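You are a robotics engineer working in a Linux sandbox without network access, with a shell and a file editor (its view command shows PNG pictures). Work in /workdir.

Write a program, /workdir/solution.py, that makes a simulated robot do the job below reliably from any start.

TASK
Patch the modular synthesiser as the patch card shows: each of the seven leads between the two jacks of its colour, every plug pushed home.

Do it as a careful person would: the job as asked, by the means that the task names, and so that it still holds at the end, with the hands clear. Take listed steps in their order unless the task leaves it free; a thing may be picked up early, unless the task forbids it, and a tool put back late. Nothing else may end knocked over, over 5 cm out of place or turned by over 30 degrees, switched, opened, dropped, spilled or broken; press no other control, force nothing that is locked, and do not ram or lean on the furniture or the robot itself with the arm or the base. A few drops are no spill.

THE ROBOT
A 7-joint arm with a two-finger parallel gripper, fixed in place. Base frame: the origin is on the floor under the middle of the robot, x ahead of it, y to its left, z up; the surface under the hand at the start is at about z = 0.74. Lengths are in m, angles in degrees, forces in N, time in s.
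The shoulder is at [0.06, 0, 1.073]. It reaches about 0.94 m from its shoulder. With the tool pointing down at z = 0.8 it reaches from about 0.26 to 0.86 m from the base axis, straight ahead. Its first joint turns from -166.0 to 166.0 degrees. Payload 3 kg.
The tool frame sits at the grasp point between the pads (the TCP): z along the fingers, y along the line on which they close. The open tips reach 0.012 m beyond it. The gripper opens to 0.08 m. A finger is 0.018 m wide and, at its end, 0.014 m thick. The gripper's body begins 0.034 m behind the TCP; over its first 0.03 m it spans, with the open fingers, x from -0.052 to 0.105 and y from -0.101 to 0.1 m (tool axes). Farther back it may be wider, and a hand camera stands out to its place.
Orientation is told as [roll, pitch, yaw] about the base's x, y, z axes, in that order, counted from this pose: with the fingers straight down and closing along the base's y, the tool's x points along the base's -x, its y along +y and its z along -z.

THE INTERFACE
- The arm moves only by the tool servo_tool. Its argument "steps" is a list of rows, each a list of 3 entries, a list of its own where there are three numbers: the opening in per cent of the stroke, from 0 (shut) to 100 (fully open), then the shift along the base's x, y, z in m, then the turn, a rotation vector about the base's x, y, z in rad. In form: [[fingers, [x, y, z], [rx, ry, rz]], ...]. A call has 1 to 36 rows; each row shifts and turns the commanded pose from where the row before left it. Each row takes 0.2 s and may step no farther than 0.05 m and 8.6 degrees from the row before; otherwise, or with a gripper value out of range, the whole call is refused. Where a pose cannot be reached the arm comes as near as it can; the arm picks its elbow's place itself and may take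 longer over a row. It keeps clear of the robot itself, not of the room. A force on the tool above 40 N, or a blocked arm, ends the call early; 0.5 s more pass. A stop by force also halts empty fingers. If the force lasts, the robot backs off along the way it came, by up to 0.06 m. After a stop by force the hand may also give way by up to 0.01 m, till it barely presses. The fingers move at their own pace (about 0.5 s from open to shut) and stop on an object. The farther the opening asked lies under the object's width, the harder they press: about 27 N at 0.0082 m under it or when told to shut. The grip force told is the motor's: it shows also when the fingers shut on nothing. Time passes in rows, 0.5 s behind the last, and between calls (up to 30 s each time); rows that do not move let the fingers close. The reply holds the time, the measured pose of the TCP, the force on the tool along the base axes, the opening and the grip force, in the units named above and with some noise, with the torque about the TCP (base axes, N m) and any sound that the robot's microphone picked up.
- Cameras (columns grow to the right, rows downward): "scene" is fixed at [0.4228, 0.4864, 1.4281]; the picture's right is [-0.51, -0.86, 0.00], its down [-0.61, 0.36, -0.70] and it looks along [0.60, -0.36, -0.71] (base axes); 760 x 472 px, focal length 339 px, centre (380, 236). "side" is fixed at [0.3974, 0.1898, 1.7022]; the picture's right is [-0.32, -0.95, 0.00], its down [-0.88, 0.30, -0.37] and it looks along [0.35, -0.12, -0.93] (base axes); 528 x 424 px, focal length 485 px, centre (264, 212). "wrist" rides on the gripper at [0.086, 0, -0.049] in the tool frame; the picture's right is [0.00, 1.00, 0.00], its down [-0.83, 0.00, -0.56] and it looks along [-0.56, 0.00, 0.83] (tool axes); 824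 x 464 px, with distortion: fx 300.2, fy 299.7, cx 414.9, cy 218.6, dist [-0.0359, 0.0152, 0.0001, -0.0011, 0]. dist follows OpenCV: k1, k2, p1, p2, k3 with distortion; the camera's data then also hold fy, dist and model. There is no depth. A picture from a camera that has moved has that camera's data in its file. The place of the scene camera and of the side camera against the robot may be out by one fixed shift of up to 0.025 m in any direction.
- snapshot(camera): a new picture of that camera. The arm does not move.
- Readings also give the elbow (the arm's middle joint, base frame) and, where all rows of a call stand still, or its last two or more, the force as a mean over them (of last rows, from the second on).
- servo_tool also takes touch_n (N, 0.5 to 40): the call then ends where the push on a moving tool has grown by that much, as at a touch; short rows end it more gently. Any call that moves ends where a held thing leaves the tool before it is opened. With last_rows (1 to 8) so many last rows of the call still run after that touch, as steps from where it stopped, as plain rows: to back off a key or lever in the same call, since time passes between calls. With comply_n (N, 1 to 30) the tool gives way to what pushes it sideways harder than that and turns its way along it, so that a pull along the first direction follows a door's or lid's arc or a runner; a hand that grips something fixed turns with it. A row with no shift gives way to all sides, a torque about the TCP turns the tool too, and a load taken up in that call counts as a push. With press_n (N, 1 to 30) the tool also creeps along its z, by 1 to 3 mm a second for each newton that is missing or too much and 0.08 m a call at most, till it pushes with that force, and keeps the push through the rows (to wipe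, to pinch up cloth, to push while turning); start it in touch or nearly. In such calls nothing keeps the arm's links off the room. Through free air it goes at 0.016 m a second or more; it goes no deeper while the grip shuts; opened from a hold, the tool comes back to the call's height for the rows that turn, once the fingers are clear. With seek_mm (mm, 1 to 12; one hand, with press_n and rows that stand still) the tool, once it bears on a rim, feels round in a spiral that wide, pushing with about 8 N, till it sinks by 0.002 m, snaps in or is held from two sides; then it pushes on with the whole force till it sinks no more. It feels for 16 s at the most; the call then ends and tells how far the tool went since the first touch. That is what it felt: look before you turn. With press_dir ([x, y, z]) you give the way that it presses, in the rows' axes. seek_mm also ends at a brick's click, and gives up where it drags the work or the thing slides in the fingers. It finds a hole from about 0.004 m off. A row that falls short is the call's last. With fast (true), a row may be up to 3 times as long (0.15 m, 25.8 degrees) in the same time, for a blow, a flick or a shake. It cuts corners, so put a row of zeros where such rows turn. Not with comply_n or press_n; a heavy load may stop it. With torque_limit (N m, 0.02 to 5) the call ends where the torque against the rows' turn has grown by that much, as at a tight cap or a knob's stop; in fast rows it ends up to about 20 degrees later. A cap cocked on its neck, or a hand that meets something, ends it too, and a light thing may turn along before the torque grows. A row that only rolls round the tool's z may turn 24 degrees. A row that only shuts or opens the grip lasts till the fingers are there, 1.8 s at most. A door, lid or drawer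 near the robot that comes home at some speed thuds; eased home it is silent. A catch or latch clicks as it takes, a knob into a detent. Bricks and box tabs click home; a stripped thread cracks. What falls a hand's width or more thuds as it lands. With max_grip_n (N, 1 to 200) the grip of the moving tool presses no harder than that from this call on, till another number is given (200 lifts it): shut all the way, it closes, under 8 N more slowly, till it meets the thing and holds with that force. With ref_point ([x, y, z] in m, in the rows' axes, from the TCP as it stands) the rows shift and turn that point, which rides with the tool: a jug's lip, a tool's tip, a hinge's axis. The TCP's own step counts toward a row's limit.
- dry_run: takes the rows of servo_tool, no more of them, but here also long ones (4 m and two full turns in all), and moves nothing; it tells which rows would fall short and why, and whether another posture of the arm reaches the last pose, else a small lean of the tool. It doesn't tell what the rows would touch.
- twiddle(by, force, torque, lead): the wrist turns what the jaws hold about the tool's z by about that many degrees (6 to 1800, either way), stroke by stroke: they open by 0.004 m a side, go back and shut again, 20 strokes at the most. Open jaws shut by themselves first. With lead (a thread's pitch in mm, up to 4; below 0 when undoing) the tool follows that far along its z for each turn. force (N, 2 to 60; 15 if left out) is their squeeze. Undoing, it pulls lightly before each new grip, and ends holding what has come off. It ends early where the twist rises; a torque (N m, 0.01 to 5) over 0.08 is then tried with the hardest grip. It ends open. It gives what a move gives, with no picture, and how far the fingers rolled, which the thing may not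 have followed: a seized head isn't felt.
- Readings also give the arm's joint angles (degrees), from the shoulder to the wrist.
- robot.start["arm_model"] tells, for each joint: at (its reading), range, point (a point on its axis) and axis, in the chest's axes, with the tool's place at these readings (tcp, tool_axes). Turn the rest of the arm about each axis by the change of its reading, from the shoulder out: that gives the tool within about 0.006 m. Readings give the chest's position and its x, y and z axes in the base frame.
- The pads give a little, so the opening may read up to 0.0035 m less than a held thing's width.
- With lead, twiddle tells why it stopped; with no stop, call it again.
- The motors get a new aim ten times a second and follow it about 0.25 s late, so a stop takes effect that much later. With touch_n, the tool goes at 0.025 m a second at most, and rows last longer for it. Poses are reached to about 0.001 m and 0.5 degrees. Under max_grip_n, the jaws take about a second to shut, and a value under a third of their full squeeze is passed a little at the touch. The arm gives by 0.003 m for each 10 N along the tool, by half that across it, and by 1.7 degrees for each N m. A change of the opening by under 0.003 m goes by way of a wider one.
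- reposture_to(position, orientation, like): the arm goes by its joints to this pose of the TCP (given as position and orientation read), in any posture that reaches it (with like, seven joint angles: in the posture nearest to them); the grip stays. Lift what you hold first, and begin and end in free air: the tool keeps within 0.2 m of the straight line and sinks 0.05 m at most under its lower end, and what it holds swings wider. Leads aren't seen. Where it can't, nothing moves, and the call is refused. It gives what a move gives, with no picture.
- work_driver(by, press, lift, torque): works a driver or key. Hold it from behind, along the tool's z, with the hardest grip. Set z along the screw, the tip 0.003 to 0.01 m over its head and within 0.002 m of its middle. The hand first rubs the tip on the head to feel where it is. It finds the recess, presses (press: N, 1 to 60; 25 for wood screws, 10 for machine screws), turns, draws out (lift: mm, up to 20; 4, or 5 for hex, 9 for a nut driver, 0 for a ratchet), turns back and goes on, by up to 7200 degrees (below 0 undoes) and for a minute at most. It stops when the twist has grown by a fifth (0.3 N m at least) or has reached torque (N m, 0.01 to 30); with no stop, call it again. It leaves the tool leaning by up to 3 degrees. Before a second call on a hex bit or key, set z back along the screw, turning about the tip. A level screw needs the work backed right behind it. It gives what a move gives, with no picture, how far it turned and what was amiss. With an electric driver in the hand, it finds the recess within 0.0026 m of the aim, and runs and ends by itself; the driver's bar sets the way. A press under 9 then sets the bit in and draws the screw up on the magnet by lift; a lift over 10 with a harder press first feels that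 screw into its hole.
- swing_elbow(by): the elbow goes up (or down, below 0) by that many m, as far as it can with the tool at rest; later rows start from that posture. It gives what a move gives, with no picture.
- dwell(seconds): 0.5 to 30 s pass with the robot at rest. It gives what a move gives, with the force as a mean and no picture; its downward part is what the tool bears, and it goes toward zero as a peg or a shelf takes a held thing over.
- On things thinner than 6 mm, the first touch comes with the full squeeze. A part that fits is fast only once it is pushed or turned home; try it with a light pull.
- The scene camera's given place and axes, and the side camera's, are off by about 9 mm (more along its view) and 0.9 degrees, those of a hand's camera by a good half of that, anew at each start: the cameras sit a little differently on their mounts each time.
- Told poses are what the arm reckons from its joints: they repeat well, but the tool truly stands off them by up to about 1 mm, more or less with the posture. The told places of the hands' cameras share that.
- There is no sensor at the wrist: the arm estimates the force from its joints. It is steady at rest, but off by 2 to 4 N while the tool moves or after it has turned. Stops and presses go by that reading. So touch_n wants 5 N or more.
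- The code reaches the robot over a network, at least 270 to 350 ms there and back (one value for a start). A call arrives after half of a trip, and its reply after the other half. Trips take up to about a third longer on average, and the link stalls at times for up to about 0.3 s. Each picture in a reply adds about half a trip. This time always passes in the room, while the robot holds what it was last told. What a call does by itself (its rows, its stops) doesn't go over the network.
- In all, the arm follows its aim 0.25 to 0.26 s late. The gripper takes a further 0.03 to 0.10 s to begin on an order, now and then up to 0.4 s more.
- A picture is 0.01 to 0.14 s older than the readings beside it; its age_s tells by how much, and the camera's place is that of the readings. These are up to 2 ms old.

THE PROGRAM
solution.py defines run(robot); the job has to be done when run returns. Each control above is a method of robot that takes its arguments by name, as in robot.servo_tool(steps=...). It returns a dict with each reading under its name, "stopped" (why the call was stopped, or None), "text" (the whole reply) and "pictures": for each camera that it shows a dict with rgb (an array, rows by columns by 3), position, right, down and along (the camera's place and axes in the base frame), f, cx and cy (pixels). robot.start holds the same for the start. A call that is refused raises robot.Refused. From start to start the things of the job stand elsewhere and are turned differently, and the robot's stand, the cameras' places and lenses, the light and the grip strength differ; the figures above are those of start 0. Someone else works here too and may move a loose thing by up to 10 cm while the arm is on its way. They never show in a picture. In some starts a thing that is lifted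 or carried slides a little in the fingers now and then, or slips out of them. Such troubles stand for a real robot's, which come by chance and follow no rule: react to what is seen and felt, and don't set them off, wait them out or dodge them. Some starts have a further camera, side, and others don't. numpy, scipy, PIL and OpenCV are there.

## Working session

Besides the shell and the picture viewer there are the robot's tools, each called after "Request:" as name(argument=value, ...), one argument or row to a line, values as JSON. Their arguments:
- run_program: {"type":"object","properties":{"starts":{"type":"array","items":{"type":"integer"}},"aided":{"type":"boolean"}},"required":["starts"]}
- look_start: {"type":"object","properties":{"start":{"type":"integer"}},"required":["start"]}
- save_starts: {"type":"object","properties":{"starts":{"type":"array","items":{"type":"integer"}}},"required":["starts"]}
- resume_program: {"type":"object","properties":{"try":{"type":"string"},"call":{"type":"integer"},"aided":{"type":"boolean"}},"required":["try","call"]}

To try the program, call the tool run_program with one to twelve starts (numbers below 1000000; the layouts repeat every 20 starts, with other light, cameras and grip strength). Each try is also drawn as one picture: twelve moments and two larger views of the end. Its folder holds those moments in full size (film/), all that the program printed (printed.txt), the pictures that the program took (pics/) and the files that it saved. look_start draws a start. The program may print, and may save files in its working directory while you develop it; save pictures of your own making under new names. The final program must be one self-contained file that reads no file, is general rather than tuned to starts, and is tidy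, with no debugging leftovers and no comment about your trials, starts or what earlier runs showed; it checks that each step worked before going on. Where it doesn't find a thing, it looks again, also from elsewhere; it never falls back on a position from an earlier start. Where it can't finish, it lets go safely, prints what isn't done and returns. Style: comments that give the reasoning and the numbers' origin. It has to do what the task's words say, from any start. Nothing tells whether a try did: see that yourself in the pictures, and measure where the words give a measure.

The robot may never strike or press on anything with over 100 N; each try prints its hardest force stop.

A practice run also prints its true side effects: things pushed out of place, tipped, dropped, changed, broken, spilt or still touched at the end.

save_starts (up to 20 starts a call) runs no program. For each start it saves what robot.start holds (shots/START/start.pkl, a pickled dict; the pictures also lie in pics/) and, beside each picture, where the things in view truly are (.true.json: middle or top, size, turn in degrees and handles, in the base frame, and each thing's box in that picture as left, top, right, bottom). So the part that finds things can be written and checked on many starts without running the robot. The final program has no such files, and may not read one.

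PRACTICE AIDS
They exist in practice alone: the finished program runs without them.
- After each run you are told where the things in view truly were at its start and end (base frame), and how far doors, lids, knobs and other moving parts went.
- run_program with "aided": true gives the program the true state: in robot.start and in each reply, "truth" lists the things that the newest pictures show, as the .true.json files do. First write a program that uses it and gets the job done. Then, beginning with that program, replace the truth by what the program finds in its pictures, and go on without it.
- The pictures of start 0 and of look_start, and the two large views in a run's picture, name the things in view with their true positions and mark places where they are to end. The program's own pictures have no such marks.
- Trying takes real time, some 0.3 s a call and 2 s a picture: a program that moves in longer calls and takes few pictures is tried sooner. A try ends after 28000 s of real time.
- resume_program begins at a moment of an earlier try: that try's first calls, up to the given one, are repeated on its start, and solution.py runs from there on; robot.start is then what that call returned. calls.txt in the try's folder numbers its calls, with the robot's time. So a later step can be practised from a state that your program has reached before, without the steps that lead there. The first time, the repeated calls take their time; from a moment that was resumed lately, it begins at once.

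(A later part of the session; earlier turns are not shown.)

```bash
cd /workdir/dev; wc -l src/*.py; cat build.sh opt.py; cat src/10_geometry.py src/50_arm.py
```

```text
  144 src/10_geometry.py
  164 src/20_panel.py
   31 src/25_colour.py
   65 src/30_card.py
  165 src/40_table.py
  153 src/50_arm.py
  151 src/60_grips.py
   88 src/65_held.py
  443 src/70_job.py
 1404 total
#!/bin/bash
# build.sh [extra files]: sources + extras + the logging wrapper
cd /workdir; cat dev/src/*.py "$@" dev/debug.py > solution.py; python3 -m py_compile solution.py && rm -rf __pycache__
LEADS, ATTEMPTS = 7, 8
import copy

import cv2
import numpy as np
from scipy.optimize import least_squares, minimize
from scipy.spatial.transform import Rotation

MM = 0.001
UP = np.array([0.0, 0.0, 1.0])
TABLE_Z = 0.74                  # from the robot's description
PANEL_Z = TABLE_Z + 50 * MM     # the case is 50 mm high


# ---------------------------------------------------------------- geometry

def turn(axis, degrees):
    return Rotation.from_euler(axis, degrees, degrees=True).as_matrix()


def heading(degrees):
    """The level unit vector at this angle from the base's x."""
    return np.array([np.cos(np.radians(degrees)), np.sin(np.radians(degrees)), 0.0])


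def bearing(vector):
    return np.degrees(np.arctan2(vector[1], vector[0]))


def wrap(degrees):
    return (degrees + 180.0) % 360.0 - 180.0


def norm(vector):
    return np.linalg.norm(vector, axis=-1)


def raised(point, z):
    return np.array([point[0], point[1], z])


FINGERS_DOWN = np.diag([-1.0, 1.0, -1.0])


def attitude(yaw, lean, roll=0.0):
    """Tool axes (columns).  The camera's side faces away from heading(yaw); a positive lean
    tips the fingers towards that side and lifts the camera.  A roll lowers one finger."""
    return turn('ZXY', [yaw, roll, lean]) @ FINGERS_DOWN


class Frame:
    """Origin and axes (columns) in the base frame."""

    def __init__(self, origin, axes):
        self.origin = np.array(origin, float)
        self.axes = np.array(axes, float)

    @classmethod
    def facing(cls, origin, yaw, tilt=0.0):
        """As seen by one who looks along yaw: u to the right, v away (tilted up), w out of the plane."""
        return cls(origin, turn('z', yaw - 90.0) @ turn('x', tilt))

    @property
    def yaw(self):
        return wrap(bearing(self.axes[:, 0]) + 90.0)

    def world(self, points):
        return self.origin + np.asarray(points, float) @ self.axes.T

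    def local(self, points):
        return (np.asarray(points, float) - self.origin) @ self.axes

    def nudged(self, step):
        """Shifted by step[:3] and turned by the rotation vector step[3:], both in its own axes."""
        return Frame(self.world(step[:3]), self.axes @ Rotation.from_rotvec(step[3:]).as_matrix())


class Grid:
    """A raster on a frame's u-v plane: columns run along u, rows against v."""

    def __init__(self, u_range, v_range, pitch):
        self.left, self.top, self.pitch = u_range[0], v_range[1], pitch
        self.shape = (round((v_range[1] - v_range[0]) / pitch) + 1, round((u_range[1] - u_range[0]) / pitch) + 1)

    def point(self, column, row):
        return np.stack([self.left + column * self.pitch, self.top - row * self.pitch, 0.0 * column], -1)

    def points(self):
        rows, columns = np.indices(self.shape)
        return self.point(columns, rows)

    def cell(self, points):
        points = np.asarray(points)
        return np.stack([points[..., 0] - self.left, self.top - points[..., 1]], -1) / self.pitch


class View:
    """A picture and the camera that took it."""

    def __init__(self, picture):
        self.rgb = np.ascontiguousarray(picture['rgb'][..., :3]).astype(np.float32)
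        self.told = Frame(picture['position'], np.transpose([picture['right'], picture['down'], picture['along']]))
        self.camera = self.told
        self.focal = np.array([picture['f'], picture.get('fy', picture['f'])])
        self.centre = np.array([picture['cx'], picture['cy']])
        self.distortion = picture.get('dist', [0.0] * 5)

    def mounted(self, error):
        """The same picture, with the camera where it truly sits on its mount."""
        view = copy.copy(self)
        view.camera = self.told.nudged(error)
        return view

    def project(self, points):
        """Pixels of base-frame points; those behind the lens land far outside the picture."""
        seen = self.camera.local(points)
        depth = np.maximum(seen[..., 2], 0.3 * np.abs(seen[..., :2]).max(-1) + 1e-6)
        x, y = seen[..., 0] / depth, seen[..., 1] / depth
        k1, k2, p1, p2, k3 = self.distortion
        r2 = x * x + y * y
        gain = 1 + r2 * (k1 + r2 * (k2 + r2 * k3))
        bent = np.stack([x * gain + 2 * p1 * x * y + p2 * (r2 + 2 * x * x),
                         y * gain + 2 * p2 * x * y + p1 * (r2 + 2 * y * y)], -1)
        return self.centre + self.focal * bent

    def sample(self, points, image=None):
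        """The picture (or a map of it) at a 2-D array of base-frame points; 0 outside."""
        pixels = self.project(points).astype(np.float32)
        return cv2.remap(self.rgb if image is None else image, pixels, None, cv2.INTER_LINEAR)


def blur(image, sigma):
    return cv2.GaussianBlur(image, (0, 0), sigma)


def peak(scores):
    """(height, column, row) of a score map's best cell, refined by a parabola through its neighbours."""
    row, column = np.unravel_index(np.argmax(scores), scores.shape)

    def refined(line, i):
        if not 0 < i < len(line) - 1:
            return float(i)
        return i + 0.5 * (line[i - 1] - line[i + 1]) / min(line[i - 1] + line[i + 1] - 2 * line[i], -1e-9)

    return scores[row, column], refined(scores[row], column), refined(scores[:, column], row)


# ---------------------------------------------------------------- the arm

SHOULDER = np.array([0.06, 0.0, 1.073])
WRIST_CAMERA = np.array([0.086, 0.0, -0.049])   # in the tool frame
STROKE = 80 * MM


class Pose:
    """A place of the TCP with the tool's yaw, lean and roll (see attitude)."""

    def __init__(self, position, yaw, lean, roll=0.0):
        self.position, self.lean, self.roll = np.array(position, float), lean, roll
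        # The last joint lets the tool turn from -119 to 209 degrees off the arm's own
        # direction.  Counting the yaw within that span makes every turn go the open way round.
        middle = bearing(self.position - SHOULDER) + 45.0
        self.yaw = middle + wrap(yaw - middle)
        self.angles = np.array([self.yaw, lean, roll])
        self.frame = Frame(self.position, attitude(*self.angles))

    @classmethod
    def placing(cls, tool_point, target, *angles):
        """The pose that brings a point of the tool frame to the target."""
        return cls(target - attitude(*angles) @ tool_point, *angles)

    def shifted(self, shift):
        return Pose(self.position + shift, *self.angles)

    def at_height(self, z):
        return Pose(raised(self.position, z), *self.angles)

    def backed(self, distance):
        return self.shifted(-distance * self.frame.axes[:, 2])

    def towards(self, goal, step, swing):
        """Evenly spaced poses up to and including the goal."""
        shift, turned = goal.position - self.position, goal.angles - self.angles
        count = int(max(norm(shift) / step, norm(turned) / swing)) + 1
        return [Pose(self.position + share * shift, *(self.angles + share * turned))
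                for share in np.arange(1, count + 1) / count]


class Mishap(Exception):
    """A step did not work; the job can go on from a fresh look."""


class Arm:
    """Moves in absolute poses, always reckoned from the last reading, so that errors don't add up."""

    def __init__(self, robot):
        self.robot = robot
        self.reading = robot.start
        self.opening = min(robot.start['width'], STROKE)
        self.mount = np.zeros(6)
        self.sounds = []

    @property
    def tool(self):
        turned = Rotation.from_euler('xyz', self.reading['orientation'], degrees=True).as_matrix()
        return Frame(self.reading['position'], turned @ FINGERS_DOWN)

    @property
    def pose(self):
        yaw, roll, lean = Rotation.from_matrix(self.tool.axes @ FINGERS_DOWN).as_euler('ZXY', degrees=True)
        return Pose(self.tool.origin, yaw, lean, roll)

    @property
    def width(self):
        return self.reading['width']

    @property
    def load(self):
        """The upward force on the tool; its zero drifts as the arm turns, so only changes count."""
        return self.reading['contact_force'][2]

    def _row(self, shift=(0, 0, 0), rotation=(0, 0, 0)):
        return [100 * self.opening / STROKE, [float(x) for x in shift], [float(x) for x in rotation]]

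    def _rows(self, goals, step, swing):
        rows, pose, frame = [], self.pose, self.tool
        for goal in goals:
            for pose in pose.towards(goal, step, swing):
                rotation = Rotation.from_matrix(pose.frame.axes @ frame.axes.T).as_rotvec()
                rows.append(self._row(pose.position - frame.origin, rotation))
                frame = pose.frame
        return rows

    def _note(self, reading):
        self.reading = reading
        for line in reading['text'].splitlines():
            if line.startswith('heard'):
                self.sounds += [sound for sound in ('snap', 'pop') if sound in line]

    def _run(self, rows, **options):
        """Runs the rows and tells why they stopped early, if they did."""
        for first in range(0, len(rows), 36):
            self._note(self.robot.servo_tool(steps=rows[first:first + 36], **options))
            if self.reading['stopped']:
                return self.reading['stopped']
        return None

    def move(self, *goals, step=0.045):
        """Through free air: any stop, or ending away from the last goal, is a mishap."""
        stop = self._run(self._rows(goals, step, 7.5))
        if stop:
            raise Mishap(stop)
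        if norm(self.tool.origin - goals[-1].position) > 15 * MM:
            raise Mishap('the arm fell short')

    def feel(self, force, *goals, step=2 * MM):
        """Slowly through the goals; tells whether the push grew by the force before the end."""
        return bool(self._run(self._rows(goals, step, 4.0), touch_n=force))

    def press(self, force, goal):
        """Presses down with a steady force for a moment, while going across to above or below the goal."""
        shift = (goal.position - self.tool.origin) * (1, 1, 0)
        self._run([self._row(shift / 3)] * 3 + [self._row()] * 5, press_n=force, press_dir=[0, 0, -1])

    def ease(self, unloaded):
        """Takes the push off: under load the arm's aim lies deeper than the tool, by 0.4 mm a newton."""
        if self.load > unloaded + 4:
            self._run([self._row((self.load - unloaded) * 0.4 * MM * UP)])

    def reaches(self, *goals):
        return 'fall short' not in self.robot.dry_run(steps=self._rows(goals, 0.1, 25.0)[:36])['text']

    def reposture(self, pose, joints):
        angles = Rotation.from_matrix(pose.frame.axes @ FINGERS_DOWN).as_euler('xyz', degrees=True)
        try:
            self._note(self.robot.reposture_to(position=pose.position.tolist(), orientation=angles.tolist(),
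                                               like=[float(angle) for angle in joints]))
        except self.robot.Refused:
            return False
        return True

    def settle(self, pose):
        """Goes to a pose in free air, and if it can, ends with the elbow up and the wrist unfolded."""
        azimuth = bearing(pose.position - SHOULDER)
        for _ in range(2):                      # the way by the joints may be open only from the pose itself
            joints = self.reading['joint angles']
            if (abs(joints[2]) > 30 or abs(joints[4]) > 60) and self.reposture(
                    pose, [azimuth, -10, 0, 135, 0, 70, azimuth - pose.yaw]):
                return
            if norm(self.tool.origin - pose.position) > 5 * MM:
                self.move(pose)

    def fingers(self, opening):
        self.opening = opening
        self._run([self._row()] * 3)

    def look(self):
        return View(self.robot.snapshot(camera='wrist')['pictures']['wrist']).mounted(self.mount)
```

```bash
cd /workdir/dev; cat src/60_grips.py src/65_held.py
```

```text
# ---------------------------------------------------------------- choosing a grip
# A plug lies level and has to go in upright.  The hand takes it leaning 45 degrees over the
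# cable and plugs it leaning 45 degrees the other way: more either way, and the hand's body or
# its camera would meet the table.  A plug that can't be taken so is first pinched from above
# and laid on the free table in front of the synthesiser.

PLUG_LEAN = 45.0
PLUG_AXIS = attitude(0, PLUG_LEAN).T @ -heading(0)      # towards the pin, in the tool frame
PLUG_BELOW = attitude(0, PLUG_LEAN).T @ -UP
GRIP_BEHIND_FRONT = 21 * MM                     # the pads then bear on the barrel's rear half
FINGER_WIDTH, FINGER_THICKNESS = 18 * MM, 14 * MM
PLAY = 8 * MM                                   # between the open pads and what they come down on
APPROACH_OPENING = 2 * BARREL_RADIUS + PLAY
HOVER = 60 * MM                                 # back along the fingers: the camera then looks past them


def hand_outline():
    """Points on the hand in the tool frame, from the robot's description and from side views."""
    fingers = [(x, side * y, z) for x in (-9, 9) for side in (-1, 1) for y, z in ((23, 12), (30, -25))]
    body = [(side * x, y, z) for side in (-1, 1) for x, z in ((20, -34), (32, -60), (32, -90))
            for y in range(-100, 101, 20)]
    camera = [(x, y, z) for x, z in ((-52, -44), (60, -34), (105, -34), (105, -70)) for y in (-40, 0, 40)]
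    wrist = [radius * heading(angle) + z * UP for angle in range(0, 360, 30)
             for radius, z in ((50, -110), (50, -130), (52, -150), (60, -175), (65, -200), (65, -270))]
    return np.array(fingers + body + camera + wrist) * MM


HAND = hand_outline()


def touch_height(lean, roll=0.0):
    """The TCP's height when the fingertips are on the table; measured by touch at several leans."""
    lowered = (APPROACH_OPENING / 2 + FINGER_THICKNESS) * abs(np.sin(np.radians(roll)))
    return np.interp(abs(lean), [0, 15, 25], [0.7522, 0.7543, 0.755]) + lowered


def strain(pose):
    """0 well within the arm's reach, rising to 1 and beyond at its limits.

    The wrist lies 0.21 m behind the TCP and 0.088 m off the tool's axis.  The arm spans up to
    0.715 m to it; under 0.3 m the forearm comes into line with the tool, and the wrist flips.
    """
    along = pose.frame.axes[:, 2]
    way = pose.position - 0.2104 * along - SHOULDER
    ahead = way @ along
    span = np.hypot(ahead, norm(way - ahead * along) - 0.088)
    turned = pose.yaw - bearing(pose.position - SHOULDER)
    return max(0.0, (span - 0.68) / 0.03, (0.32 - span) / 0.06, (0.33 - norm(pose.position[:2])) / 0.04,
               (abs(turned - 45) - 145) / 12)


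def clearance(pose, panel, card, plugged):
    """The hand's distance from the card and from the synthesiser with its knobs and plugs."""
    points = pose.frame.world(HAND)
    boxes = [((0, 0), CASE, 0.0), ((0, 24 * MM), (165 * MM, 12 * MM), 22 * MM)]     # middle, half size, top
    boxes += [(jack_point(jack)[:2], (15 * MM, 10 * MM), 45 * MM) for jack in plugged]
    local = panel.local(points)
    gaps = [np.maximum((np.abs(local[:, :2] - middle) - half).max(1), local[:, 2] - top) for middle, half, top in boxes]
    u, _, w = card.local(points).T
    return np.min(gaps + [np.max([np.abs(u) - CARD_SIZE[0] / 2, w, points[:, 2] - 1.0], axis=0)])


class Grip:
    """A way to take a piece of a lead: a plug ready for a jack, or a pinch that only serves to move it."""

    def __init__(self, piece, shape, pose, opening, cost, ready=False):
        self.piece, self.shape, self.pose, self.opening, self.cost = piece, shape, pose, opening, cost
        self.ready = ready
        self.hover = pose.backed(HOVER)
        self.reversed = abs(wrap(pose.yaw - piece.yaw)) > 90      # the camera is on the cable's side

    @staticmethod
    def opening_for(shape, askew):
        """A lead turns into line with the pads as they shut, so these may come down askew."""
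        slant = np.radians(abs(askew))
        return shape.thickness / np.cos(slant) + FINGER_WIDTH * np.tan(slant) + PLAY

    @classmethod
    def on_plug(cls, plug, lean=PLUG_LEAN, askew=0):
        """With less lean the hand needs less room, but the plug has to be pivoted in the jack."""
        place = plug.world([0, GRIP_BEHIND_FRONT - BARREL_LENGTH / 2, 0])
        pose = Pose(raised(place, touch_height(lean)), plug.yaw + askew, lean)
        return cls(plug, PLUG, pose, cls.opening_for(PLUG, askew), (PLUG_LEAN - lean) / 15 + abs(askew) / 30, True)

    @classmethod
    def pinches(cls, piece, shape, cost):
        """A lean or a roll gains reach; rolled by more than 10 degrees, the higher pad would miss the barrel."""
        for askew, roll in [(0, 0), (-20, 0), (20, 0), (-35, 0), (35, 0)] + [(0, -10), (0, 10)] * (shape is PLUG):
            for yaw in piece.yaw + askew + np.array([0, 180]):
                for lean in (0, -15, 15, 30):
                    # The fingertips' middle, or their lower corner when leaning, comes down on the lead.
                    tips = np.array([-7 * MM * np.sign(lean), 0, 10 * MM])
                    pose = Pose.placing(tips, piece.origin, yaw, lean, roll).at_height(touch_height(lean, roll))
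                    yield cls(piece, shape, pose, cls.opening_for(shape, askew),
                              cost + abs(askew) / 30 + abs(lean) / 50 + abs(roll) / 20)

    def is_like(self, other, distance):
        return (self.ready == other.ready and norm(self.pose.position - other.pose.position) < distance
                and norm(self.pose.angles - other.pose.angles) < 9 + 6 * self.ready)


def hindrance(grip, table, colour, plugged):
    """What the arm's reach, the room and other leads add to a grip's cost; infinite if they forbid it."""
    stretch = strain(grip.pose)
    if stretch > 1:
        return np.inf
    room = min(clearance(pose, table.panel, table.card, plugged) for pose in (grip.pose, grip.hover))
    overhang = table.overhang(grip.hover.frame.world(HAND)).max()       # a shelf may stand right beside the table
    if room < 4 * MM or overhang > (0.0 if grip.ready else 0.02):
        return np.inf
    cables, plugs = table.clutter(colour, grip.piece, grip.pose, grip.opening / 2 + FINGER_THICKNESS)
    # Fingers that land on a cable still reach a barrel's widest part, and the barrel keeps the pads
    # from that cable.  Landing on a plug, they reach nothing.
    clutter = plugs / 12 + cables / (60 if grip.shape is PLUG and not grip.ready else 20)
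    if grip.ready and clutter > 1.5:
        return np.inf
    turned = abs(grip.pose.yaw - table.panel.yaw)
    return 2 * stretch + turned / 200 + clutter + max(0, 1 - room / 0.02) + 60 * max(0, overhang + 0.01)


def possible_grips(table, colour, plugged):
    """The grips on a lead that the map and the room allow."""
    def allowed(grips):
        for grip in grips:
            grip.cost += hindrance(grip, table, colour, plugged)
            if grip.cost < np.inf:
                yield grip

    cover = table.cover(colour)
    plugs = table.find(PLUG, cover, 3.5, 0.75)
    grips = list(allowed(Grip.on_plug(plug, lean, askew)
                         for plug in plugs for lean in (PLUG_LEAN, 30, 15) for askew in (0, -20, 20)))
    for plug in plugs:
        grips += allowed(Grip.pinches(plug, PLUG, 3.5))
    return grips


def cable_grips(table, colour, plugged):
    cover = table.cover(colour)
    plugs = table.find(PLUG, cover, 3.5, 0.75)
    grips = []
    for cable in table.find(CABLE, cover, 1.2, 0.8):
        # Held near one end, the lead hangs with its plugs far apart.
        from_end = min([norm(cable.origin - plug.origin) for plug in plugs] + [0.15])
        for grip in Grip.pinches(cable, CABLE, 5.5 + 15 * from_end):
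            grip.cost += hindrance(grip, table, colour, plugged)
            if grip.cost < np.inf:
                grips.append(grip)
    return grips


# ---------------------------------------------------------------- the plug in the fingers

def plug_outline():
    """Points on a plug's edges, in mm behind the barrel's front, across, and towards the camera,
    each with its weight and with 1 where the edge runs across the plug.  The barrel's rear edge is
    left out: it lies between the dark pads."""
    sides = ([(behind, 4.9, 1.0) for behind in range(1, 6)] + [(behind, 1.7, 0.5) for behind in range(-12, 0, 2)]
             + [(behind, np.interp(behind, [26, 36], [3.8, 2.7]), 0.5) for behind in range(28, 36)])
    points = [(behind, across, 0, weight, 0) for behind, across, weight in sides]
    points += [(0, 5 * np.sin(angle), 5 * np.cos(angle), 1.2, 1) for angle in np.radians([25, 38, 52, 65])]
    points += [(36.1, 2.2, 1, 2, 1), (36.1, 2.5, 1, 2, 1), (-13.8, 0.3, 0, 2.5, 1), (-13.5, 0.9, 0, 2.5, 1)]
    return np.array([np.multiply(point, [1, side, 1, 1, 1]) for point in points for side in (-1, 1)])


OUTLINE = plug_outline()


class Held:
    """A plug between the pads: the middle of its barrel's front, along PLUG_AXIS and PLUG_BELOW
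    from the TCP, and the angle by which it is tilted from the one towards the other."""

    def __init__(self, edge, below, tilt):
        self.edge, self.below, self.tilt = edge, below, tilt
        self.front = edge * PLUG_AXIS + below * PLUG_BELOW
        self.axis = np.cos(np.radians(tilt)) * PLUG_AXIS + np.sin(np.radians(tilt)) * PLUG_BELOW
        self.tip = self.front + PIN_LENGTH * self.axis
        # Pushed from the side, it pivots about the middle of the line along which the pads touch it.
        barrel = self.front - np.linspace(0, BARREL_LENGTH, 53)[:, None] * self.axis
        off_pad = np.maximum(np.abs(barrel[:, 0]) - FINGER_WIDTH / 2, barrel[:, 2] - 12 * MM).clip(0)
        self.pivot = barrel[off_pad == off_pad.min()].mean(0)

    def straightened(self, tilt):
        """The same plug after it has pivoted to this tilt."""
        front = self.pivot + norm(self.front - self.pivot) * Held(0, 0, tilt).axis
        return Held(front @ PLUG_AXIS, front @ PLUG_BELOW, tilt)


def find_barrel_end(view, tool, colour, grey, below):
    """How far along PLUG_AXIS the lead's colour gives way to the bare pin, or None."""
    pitch, half = 0.25 * MM, 12
    along = np.arange(6 * MM, 42 * MM, pitch)
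    strip = [[step * PLUG_AXIS + below * PLUG_BELOW + (0, side * MM, 0) for side in (-1, -0.5, 0, 0.5, 1)]
             for step in along]
    hues = hue(view.sample(tool.world(strip)).mean(1)) - grey
    way = np.array(HUES[colour])
    drop = np.convolve(hues @ way / (way @ way), np.repeat([-1 / half, 1 / half], half), 'valid')
    end = drop.argmax() + half
    # A cable that crosses the view may fake that change, but not with grey metal after it.
    return along[end] if drop.max() > 0.4 and norm(hues[end + 6:end + 24].mean(0)) < 0.45 else None


def fit_held(view, tool, guess, behind, tilt_spread):
    """Fits the plug's outline to the picture's edges.

    The camera looks square onto the plug, so depth and tilt show only in its proportions.  What is
    known helps: a point this far behind the barrel's front is still at the depth of the guess.
    """
    image = blur(np.sqrt(view.rgb), 0.6)
    edges = [np.sqrt(norm(cv2.Sobel(image, -1, *way)) / 8 + 0.02) for way in ((1, 0), (0, 1))]
    back, across, near, weight, kind = OUTLINE.T
    known_depth = guess.below / MM - behind / MM * np.sin(np.radians(guess.tilt))

    def scored(values):
        edge, depth, tilt, side = values.T[..., None]
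        cos, sin = np.cos(np.radians(tilt)), np.sin(np.radians(tilt))
        below = depth + behind / MM * sin
        # Where the barrel's face is turned to the camera, its far half makes the outline.
        facing = (WRIST_CAMERA @ PLUG_AXIS / MM - edge) * cos + (WRIST_CAMERA @ PLUG_BELOW / MM - below) * sin > 0
        rise = np.where(facing & (back == 0), -near, near)
        points = tool.world(np.stack([edge - back * cos + rise * sin, below - back * sin - rise * cos, side + across], -1)
                            @ np.array([PLUG_AXIS, PLUG_BELOW, (0, 1, 0)]) * MM)
        fit = sum(view.sample(points[:, kind == way], edges[way]) @ weight[kind == way] for way in (0, 1))
        doubt = ((depth - known_depth) / DEPTH_SPREAD) ** 2 + ((tilt - guess.tilt) / tilt_spread) ** 2
        return fit / weight.sum() - PRIOR * doubt[:, 0]

    best = np.array([guess.edge / MM, known_depth, guess.tilt, 0.0])
    for spans, counts in (((2, 0, 0, 1.5), (9, 1, 1, 13)), ((2, 2, 21, 0), (11, 5, 22, 1)),
                          ((0.4, 1, 4, 0.3), (5, 9, 9, 3)), ((0.15, 0.4, 1.5, 0.1), (3, 5, 7, 3))):
        steps = np.meshgrid(*[np.linspace(-span, span, count) for span, count in zip(spans, counts)])
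        trials = best + np.reshape(steps, (4, -1)).T
        best = trials[scored(trials).argmax()]
    edge, depth, tilt, _ = best
    return Held(edge * MM, depth * MM + behind * np.sin(np.radians(tilt)), tilt)


DEPTH_SPREAD, PRIOR = 1.0, 0.015
```

```bash
cd /workdir/dev; head -330 src/70_job.py
```

```text
# ---------------------------------------------------------------- the job

TRAVEL_Z = TABLE_Z + 0.24       # the hand clears the plugged leads' arches
HANG_Z = TABLE_Z + 0.50         # a hanging lead clears the synthesiser
# The cable arches away from the camera's side of a held plug; its far pin then hangs this far
# below the TCP and this far to that side.
HANG_LENGTH, HANG_OFFSET = 0.345, 0.05

# Camera places in the panel's frame (mm), with the hand's yaw from the panel's and its lean.
CARD_STATIONS = [(0, -300, 330, 0, -27), (-60, -220, 300, -10, -30), (60, -220, 300, 10, -30)]
CLOSE_STATIONS = [(-100, -120, 170, -45, 5), (0, -120, 170, 0, 10), (100, -120, 170, 45, 5), (0, -170, 100, 0, -20)]
TABLE_STATIONS = [(260, -80, 310, -30, 10), (200, -230, 330, -20, 20), (0, -250, 300, 0, 30),
                  (-200, -230, 330, 20, 20), (-260, -80, 310, 30, 10)]
HOME_STATION = (0, -250, 280, 0, 20)


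class Job:
    def __init__(self, robot):
        self.arm = Arm(robot)
        self.start_pictures = robot.start['pictures']
        self.panel = self.table = self.grey = self.patch = None
        self.seated = {}                        # jack: the colour that is in it
        self.failed_grips = []
        self.lanes_tried = []
        self.held = None
        self.draws = 0

    # ------------------------------------------------------------ looking

    def station(self, u, v, height, yaw, lean):
        return Pose.placing(WRIST_CAMERA, self.panel.world(np.array([u, v, height]) * MM), self.panel.yaw + yaw, lean)

    def look_from(self, station):
        self.arm.move(self.station(*station))
        return self.arm.look()

    def map_table(self):
        self.table.renew(self.arm.look(), self.arm.tool)

    def survey(self):
        self.arm.opening = APPROACH_OPENING
        _, self.panel = max((spot_panel(View(self.start_pictures[camera])) for camera in ('scene', 'wrist')),
                            key=lambda found: found[0])
        overview = self.look_from(CARD_STATIONS[0])
        _, self.panel = spot_panel(overview)
        views = [self.look_from(station) for station in CLOSE_STATIONS]
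        self.panel, self.arm.mount, counts = calibrate(views + [overview], self.panel)
        print('panel', self.panel.origin, self.panel.yaw, counts)  #D
        self.grey = measure_grey([view.mounted(self.arm.mount) for view in views], self.panel)
        overview = overview.mounted(self.arm.mount)
        score, card = spot_card(overview, self.panel)
        self.patch = read_card(overview, card, self.grey)
        print('card', score, self.patch)  #D
        self.table = Table(self.panel, card, self.grey)
        self.arm.move(self.station(*HOME_STATION))
        for station in TABLE_STATIONS:
            self.arm.move(self.station(*station))
            self.map_table()
        self.table.find_edges()
        print('table', self.table.top.origin, self.table.top.yaw, self.table.half_size)  #D

    def go_home(self):
        """Up and in front of the synthesiser."""
        arm, home = self.arm, self.station(*HOME_STATION)
        pose = arm.pose
        if pose.position[2] < TRAVEL_Z:
            arm.move(pose.at_height(TRAVEL_Z) if pose.lean > -40 else
                     Pose(raised((pose.position + home.position) / 2, TRAVEL_Z), pose.yaw, -35))
        arm.settle(home)

    # ------------------------------------------------------------ taking hold

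    def best_grip(self, colour, planned=None):
        def cost(grip):
            return (grip.cost + sum(2.0 for failed in self.failed_grips if grip.is_like(failed, 20 * MM))
                    - (1.0 if planned and grip.is_like(planned, 12 * MM) else 0.0))

        grips = possible_grips(self.table, colour, self.seated)
        if min(map(cost, grips), default=np.inf) > 6:
            grips += cable_grips(self.table, colour, self.seated)
        return min(grips, key=cost, default=None)

    def close_in(self, colour):
        """Hovers over the best grip and returns it as seen from there, or None if there is none."""
        arm = self.arm
        grip = self.best_grip(colour)
        for _ in range(5):
            if grip is None:
                return None
            print('grip', colour, 'ready' if grip.ready else 'barrel' if grip.shape is PLUG else 'cable', (self.panel.local(grip.piece.origin) / MM).round(), (grip.pose.angles - (self.panel.yaw, 0, 0)).round(), round(grip.cost, 1))  #D
            way = [grip.hover]
            if not (norm(arm.pose.position - grip.hover.position) < 0.02 and norm(arm.pose.angles - grip.hover.angles) < 10):
                way = [arm.pose.at_height(max(arm.pose.position[2], TABLE_Z + 0.19)), grip.hover.at_height(TABLE_Z + 0.19)] + way
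            if not arm.reaches(*way, grip.pose):
                self.failed_grips += [grip] * 5
                grip = self.best_grip(colour)
                continue
            arm.move(*way)
            self.map_table()
            planned, grip = grip, self.best_grip(colour, grip)
            if grip and grip.is_like(planned, 12 * MM):
                return grip
        raise Mishap('no steady grip')

    def take(self, colour, grip):
        arm = self.arm
        self.failed_grips.append(grip)
        arm.opening = grip.opening
        arm.move(grip.pose.backed(16 * MM), step=0.02)
        arm.feel(14, grip.pose, step=4 * MM)
        leeway = 4.5 * MM if grip.shape is PLUG and not grip.ready else 2.5 * MM
        if arm.tool.origin[2] > grip.pose.position[2] + leeway:
            raise Mishap('the fingers came down on something')
        arm.fingers(0.0)
        # The barrel's front lay on the table; the cable may have held its tail up by 15 degrees or so.
        front = arm.tool.local(raised(grip.pose.position - GRIP_BEHIND_FRONT * heading(grip.pose.yaw), LYING_Z))
        self.held = Held(front @ PLUG_AXIS, front @ PLUG_BELOW, grip.pose.lean - PLUG_LEAN + 6)
        arm.move(arm.pose.shifted(0.02 * UP), step=0.01)
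        if not (7.5 * MM if grip.ready else 1 * MM) < arm.width < 10.5 * MM:
            raise Mishap('the fingers did not get the lead alone')
        if grip.ready and not self.measure_held(colour, 15, just_taken=True):
            raise Mishap('no plug shows between the pads')
        self.failed_grips.pop()
        self.table.forget(colour)

    def measure_held(self, colour, tilt_spread, just_taken=False):
        """Renews what is known of the plug between the pads, and tells whether it was seen."""
        if not 7.5 * MM < self.arm.width < 10.5 * MM:
            raise Mishap('no barrel sits between the pads')
        view, tool, held = self.arm.look(), self.arm.tool, self.held
        edge = find_barrel_end(view, tool, colour, self.grey, held.below)
        if edge is None:
            print('held', colour, 'unseen')  #D
            return False
        # Since it was taken, it may have slid along its axis or pivoted between the pads.
        below = held.below + (0.0 if just_taken else (edge - held.edge) * np.tan(np.radians(held.tilt)))
        guess = Held(edge, below, held.tilt)
        self.held = fit_held(view, tool, guess, 0.0 if just_taken else norm(guess.front - guess.pivot), tilt_spread)
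        print('held', colour, round(self.held.edge / MM, 1), round(self.held.below / MM, 1), round(self.held.tilt, 1), 'from', round(held.edge / MM, 1), round(held.below / MM, 1), round(held.tilt, 1))  #D
        return True

    # ------------------------------------------------------------ moving a lead

    def crowding(self, start, end, width):
        """Area (square mm) of leads in a lane on the table."""
        lane = Frame.facing(start, bearing(end - start))
        spots = lane.world(Grid((-width / 2, width / 2), (0, norm(end - start)), 2 * MM).points())
        return 4 * self.table.sample(self.table.covered * self.table.on_top, spots).sum()

    def awkwardness(self, colour, plug):
        """The cost of taking a plug from where it is to be laid, given that it may miss that place a little."""
        return (min(hindrance(Grip.on_plug(plug), self.table, colour, self.seated), 20)
                + self.crowding(plug.world([0, -0.04, 0]), plug.world([0, 0.04, 0]), 0.09) / 150
                + 100 * max(0, self.table.overhang(plug.origin) + 0.06))

    def landing(self, colour, jack):
        """Where the free plug of a lead in this jack is best laid: far enough out for the leaning
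        hand to clear the case, and near enough for the cable to stay slack."""
        anchor = raised(self.panel.world(jack_point(jack)), LYING_Z)
        plugs = [(abs(angle) / 25 + abs(distance - 0.22) * 40,
                  Frame.facing(anchor - distance * heading(self.panel.yaw + angle), self.panel.yaw + angle))
                 for angle in range(-42, 43, 7) for distance in (0.18, 0.2, 0.22, 0.235)]
        return min(plugs, key=lambda entry: entry[0] + self.awkwardness(colour, entry[1]))[1]

    def lane(self, jack):
        """Where the free plug is landed before its mate goes into this jack.

        The cable's arch then drags it in, to between 0.1 and 0.19 m from the jack and a little to the left.
        """
        anchor = raised(self.panel.world(jack_point(jack)), LYING_Z)

        def place(angle, distance):
            return anchor - distance * heading(self.panel.yaw + angle)

        def cost(angle):
            return (abs(angle + 7) / 25 + 1.5 * self.lanes_tried.count((jack, angle))
                    + self.crowding(place(angle - 8, 0.09), place(angle - 8, 0.19), 0.1) / 200
                    + self.crowding(place(angle, 0.19), place(angle, 0.27), 0.05) / 600
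                    + 100 * max(0, self.table.overhang(place(angle, 0.22)) + 0.06))

        angle = min(range(-35, 36, 14), key=cost)
        self.lanes_tried.append((jack, angle))
        return Frame.facing(place(angle, 0.22), self.panel.yaw + angle)

    def hang(self, over):
        """Lifts the held lead till it hangs free, and takes it over a pose."""
        pose = self.arm.pose
        inward = np.clip(norm(pose.position[:2]), 0.42, 0.62) / norm(pose.position[:2])
        self.arm.move(Pose(raised(pose.position * (2 + inward) / 3, TABLE_Z + 0.15), *pose.angles),
                      Pose(raised(pose.position * inward, HANG_Z), pose.yaw, 10.0))
        self.arm.settle(over.at_height(HANG_Z))

    def release_pose(self, grip, plug):
        """Where the pinching hand lets go, for the plug to drop the last few mm onto that place."""
        poses = [Pose.placing(np.array([0, 0, 10 * MM]), plug.origin, plug.yaw + 180 * grip.reversed, lean)
                 .at_height(touch_height(lean) + 3 * MM + 0.4 * MM * abs(lean - grip.pose.lean))
                 for lean in (-15, 0, 15, 30) if abs(lean - grip.pose.lean) <= 30]
        return min(poses, key=lambda pose: 30 * strain(pose) + abs(pose.lean - grip.pose.lean) / 3)

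    def put_down(self, pose):
        self.arm.move(pose.shifted(15 * MM * UP), step=0.02)
        self.arm.feel(10, pose, step=4 * MM)
        self.arm.fingers(APPROACH_OPENING)
        self.arm.move(self.arm.pose.backed(0.05))

    def lay_out(self, colour, grip):
        """Trails the pinched lead across the free table in front of the synthesiser and lets go."""
        def cost(plug):
            tail, release = plug.world([0, 0.27, 0]), self.release_pose(grip, plug)
            return (self.awkwardness(colour, plug) + self.crowding(plug.origin, tail, 0.07) / 400
                    + 100 * max(0, self.table.overhang(tail) + 0.07) + 100 * max(0, self.panel.local(tail)[1] + 0.14)
                    + 100 * max(0, 0.36 - norm(tail[:2])) + 3 * strain(release))

        plug = min((Frame.facing(self.table.frame.world([side * u, v, 0]), self.panel.yaw + side * angle)
                    for side in (-1, 1) for u in (0.06, 0.12, 0.18) for v in np.arange(-0.30, -0.16, 0.033)
                    for angle in (75, 90, 105, 120)), key=cost)
        print('lay', (self.panel.local(plug.origin) / MM).round(), round(plug.yaw - self.panel.yaw), round(cost(plug), 1))  #D
        release = self.release_pose(grip, plug)
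        start = Pose(raised(plug.world([0, 0.27, 0]), TABLE_Z + HANG_LENGTH + 0.02), release.yaw, 0)
        self.hang(start)
        self.arm.move(start, release.shifted(0.04 * UP), step=0.03)
        self.put_down(release)

    def draw_out(self, colour, grip, jack):
        """Moves the pinched end of a lead that is in this jack away from the case.

        The cable has mostly looped round its neighbours and would pull the plug back,
        so the way leads over the jack, high enough to lift the cable clear of them.
        """
        arm, plug = self.arm, self.landing(colour, jack)
        anchor = self.panel.world(jack_point(jack))
        if grip.shape is PLUG:
            release, length = self.release_pose(grip, plug), 1.0
        else:                                   # how much cable lies beyond the pinch isn't known
            way = plug.origin - grip.piece.origin
            release, length = grip.pose.shifted(way * min(1.0, 0.06 / norm(way)) + 4 * MM * UP), 0.6
        print('draw', (self.panel.local(plug.origin) / MM).round(), (release.angles - (self.panel.yaw, 0, 0)).round())  #D

        def above(share, height):
            place = anchor + share * (release.position - anchor)
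            return Pose(raised(place, PANEL_Z + height * length), release.yaw, max(release.lean, 0) * share)

        # From 0.09 m up, the hand's body turns above the seated plugs.
        arm.move(arm.pose.at_height(TABLE_Z + 0.09), above(0.5, 0.2), step=0.03)
        if arm.feel(7, above(0.35, 0.295), step=5 * MM):        # a seated plug comes out at 8 N
            print('taut', arm.pose.position[2] - PANEL_Z)  #D
        share = (arm.pose.position[2] - PANEL_Z) / length / 0.295
        arm.move(above(0.75, 0.23 * share), above(1.0, 0.12), step=0.02)
        self.put_down(release)

    # ------------------------------------------------------------ plugging

    def plug_yaw(self, jack):
        row, column = jack
        return self.panel.yaw + (12 if (row, column + 1) in self.seated else 22)

    def over(self, point, height, yaw):
        """The pose that has the held pin's tip over a point of the panel, as upright as the hand's lean allows."""
        lean = np.clip(self.held.tilt - PLUG_LEAN, -PLUG_LEAN - 1, -25)
        return Pose.placing(self.held.tip, self.panel.world(point + height * UP), yaw, lean)

    def carry_first(self, colour, jack):
        """Lands the hanging plug well in front of the jack and draws the cable out straight from there."""
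        arm, plug = self.arm, self.lane(jack)
        print('lane', (self.panel.local(plug.origin) / MM).round(), round(plug.yaw - self.panel.yaw))  #D
        swung = self.panel.yaw + 55             # the wrist folds over more easily with the hand turned aside
        start = plug.world([0, -0.035, 0]) - HANG_OFFSET * heading(swung)
        end = self.over(jack_point(jack), 40 * MM, swung - 15)

        def on_the_way(share, height, lean):
            return Pose(raised(start + share * (end.position - start), TABLE_Z + height), swung, lean)

        self.hang(on_the_way(0, 0, 15))
        arm.move(on_the_way(0, HANG_LENGTH, 12), on_the_way(0.17, 0.295, 5), on_the_way(0.45, 0.235, -15),
                 on_the_way(0.75, 0.17, -36), end, self.over(jack_point(jack), 28 * MM, self.plug_yaw(jack)), step=0.03)

    def carry_second(self, first, jack):
        """Takes the free plug to its jack from behind, so that the slack comes to lie beyond the knobs."""
        arm = self.arm
        anchor, target = jack_point(first), jack_point(jack)
        u = (anchor[0] + target[0]) / 2
        swung = self.panel.yaw + 50
        arm.move(arm.pose.shifted(0.06 * UP), Pose(self.panel.world([anchor[0], -0.17, 0.15]), swung, 5),
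                 self.over(np.array([u, -0.07, 0]), 0.17, swung),
                 self.over(np.array([u, 0.075, 0]), 0.145, swung),
                 self.over(np.array([u, 0.085, 0]), 0.085, swung),
                 self.over(target, 0.07, swung - 10),
                 self.over(target, 0.04, self.plug_yaw(jack)), step=0.03)

    def insert(self, colour, jack):
        """Feels for the jack with the pin, and pushes the plug home."""
        arm, yaw, point = self.arm, self.plug_yaw(jack), jack_point(jack)
        self.measure_held(colour, 3)
        if not arm.reaches(self.over(point, -20 * MM, yaw)):
            arm.move(self.over(point, 0.11, yaw))
            azimuth = bearing(arm.pose.position - SHOULDER)
            arm.reposture(arm.pose, [azimuth + 35, 28, -35, 125, 145, 15, -135])
        arm.sounds.clear()
        # The jack's mouth guides the pin in from 2 mm off.  The pads centre the plug from the sides,
        # so its place is most in doubt straight ahead.
        for aside, ahead in ((0, 0), (0, -2.8), (0, 2.8), (2.5, 0), (-2.5, 0), (0, -5.6), (0, 5.6)):
            if self.held.straightened(0).edge < 15.5 * MM:      # the fingertips would reach the panel first
                raise Mishap('the plug has slid between the pads')
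            offset = Frame.facing((0, 0, 0), yaw).world([aside * MM, ahead * MM, 0])
            mouth = self.over(point, 0.0, yaw).shifted(offset)
            axis = mouth.frame.axes @ self.held.axis
            arm.move(mouth.shifted(-10 * MM * axis), step=0.015)
            arm.move(mouth.shifted(-4 * MM * axis), step=0.003)
            unloaded = arm.load
            arm.feel(11, mouth.shifted(7.5 * MM * axis[2] ** 4 * axis))
            depth = mouth.position[2] - arm.tool.origin[2]
            print('poke', aside, ahead, round(depth / MM, 1), round(arm.load - unloaded), round(np.degrees(np.arccos(min(1, -axis[2])))))  #D
            if depth > 2.5 * MM and self.push_home(colour, jack, offset / 2, unloaded):
                break
            arm.move(arm.pose.at_height(mouth.position[2] + 12 * MM), step=0.005)
            self.measure_held(colour, 8)
        else:
            raise Mishap('the plug did not go into its jack')
        self.seated[jack] = colour
        arm.fingers(14 * MM)
        arm.move(arm.pose.backed(0.03), arm.pose.backed(0.05).shifted(0.04 * UP), step=0.015)
        arm.opening = APPROACH_OPENING

    def push_home(self, colour, jack, offset, unloaded):
        """Pushes a plug whose pin has entered the jack, and tells whether it snapped in.

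        That takes 9 N, but it jams when 4 degrees askew.  With its pin in the jack it pivots easily
        between the pads, so it stands upright when they are straight above the jack.
```

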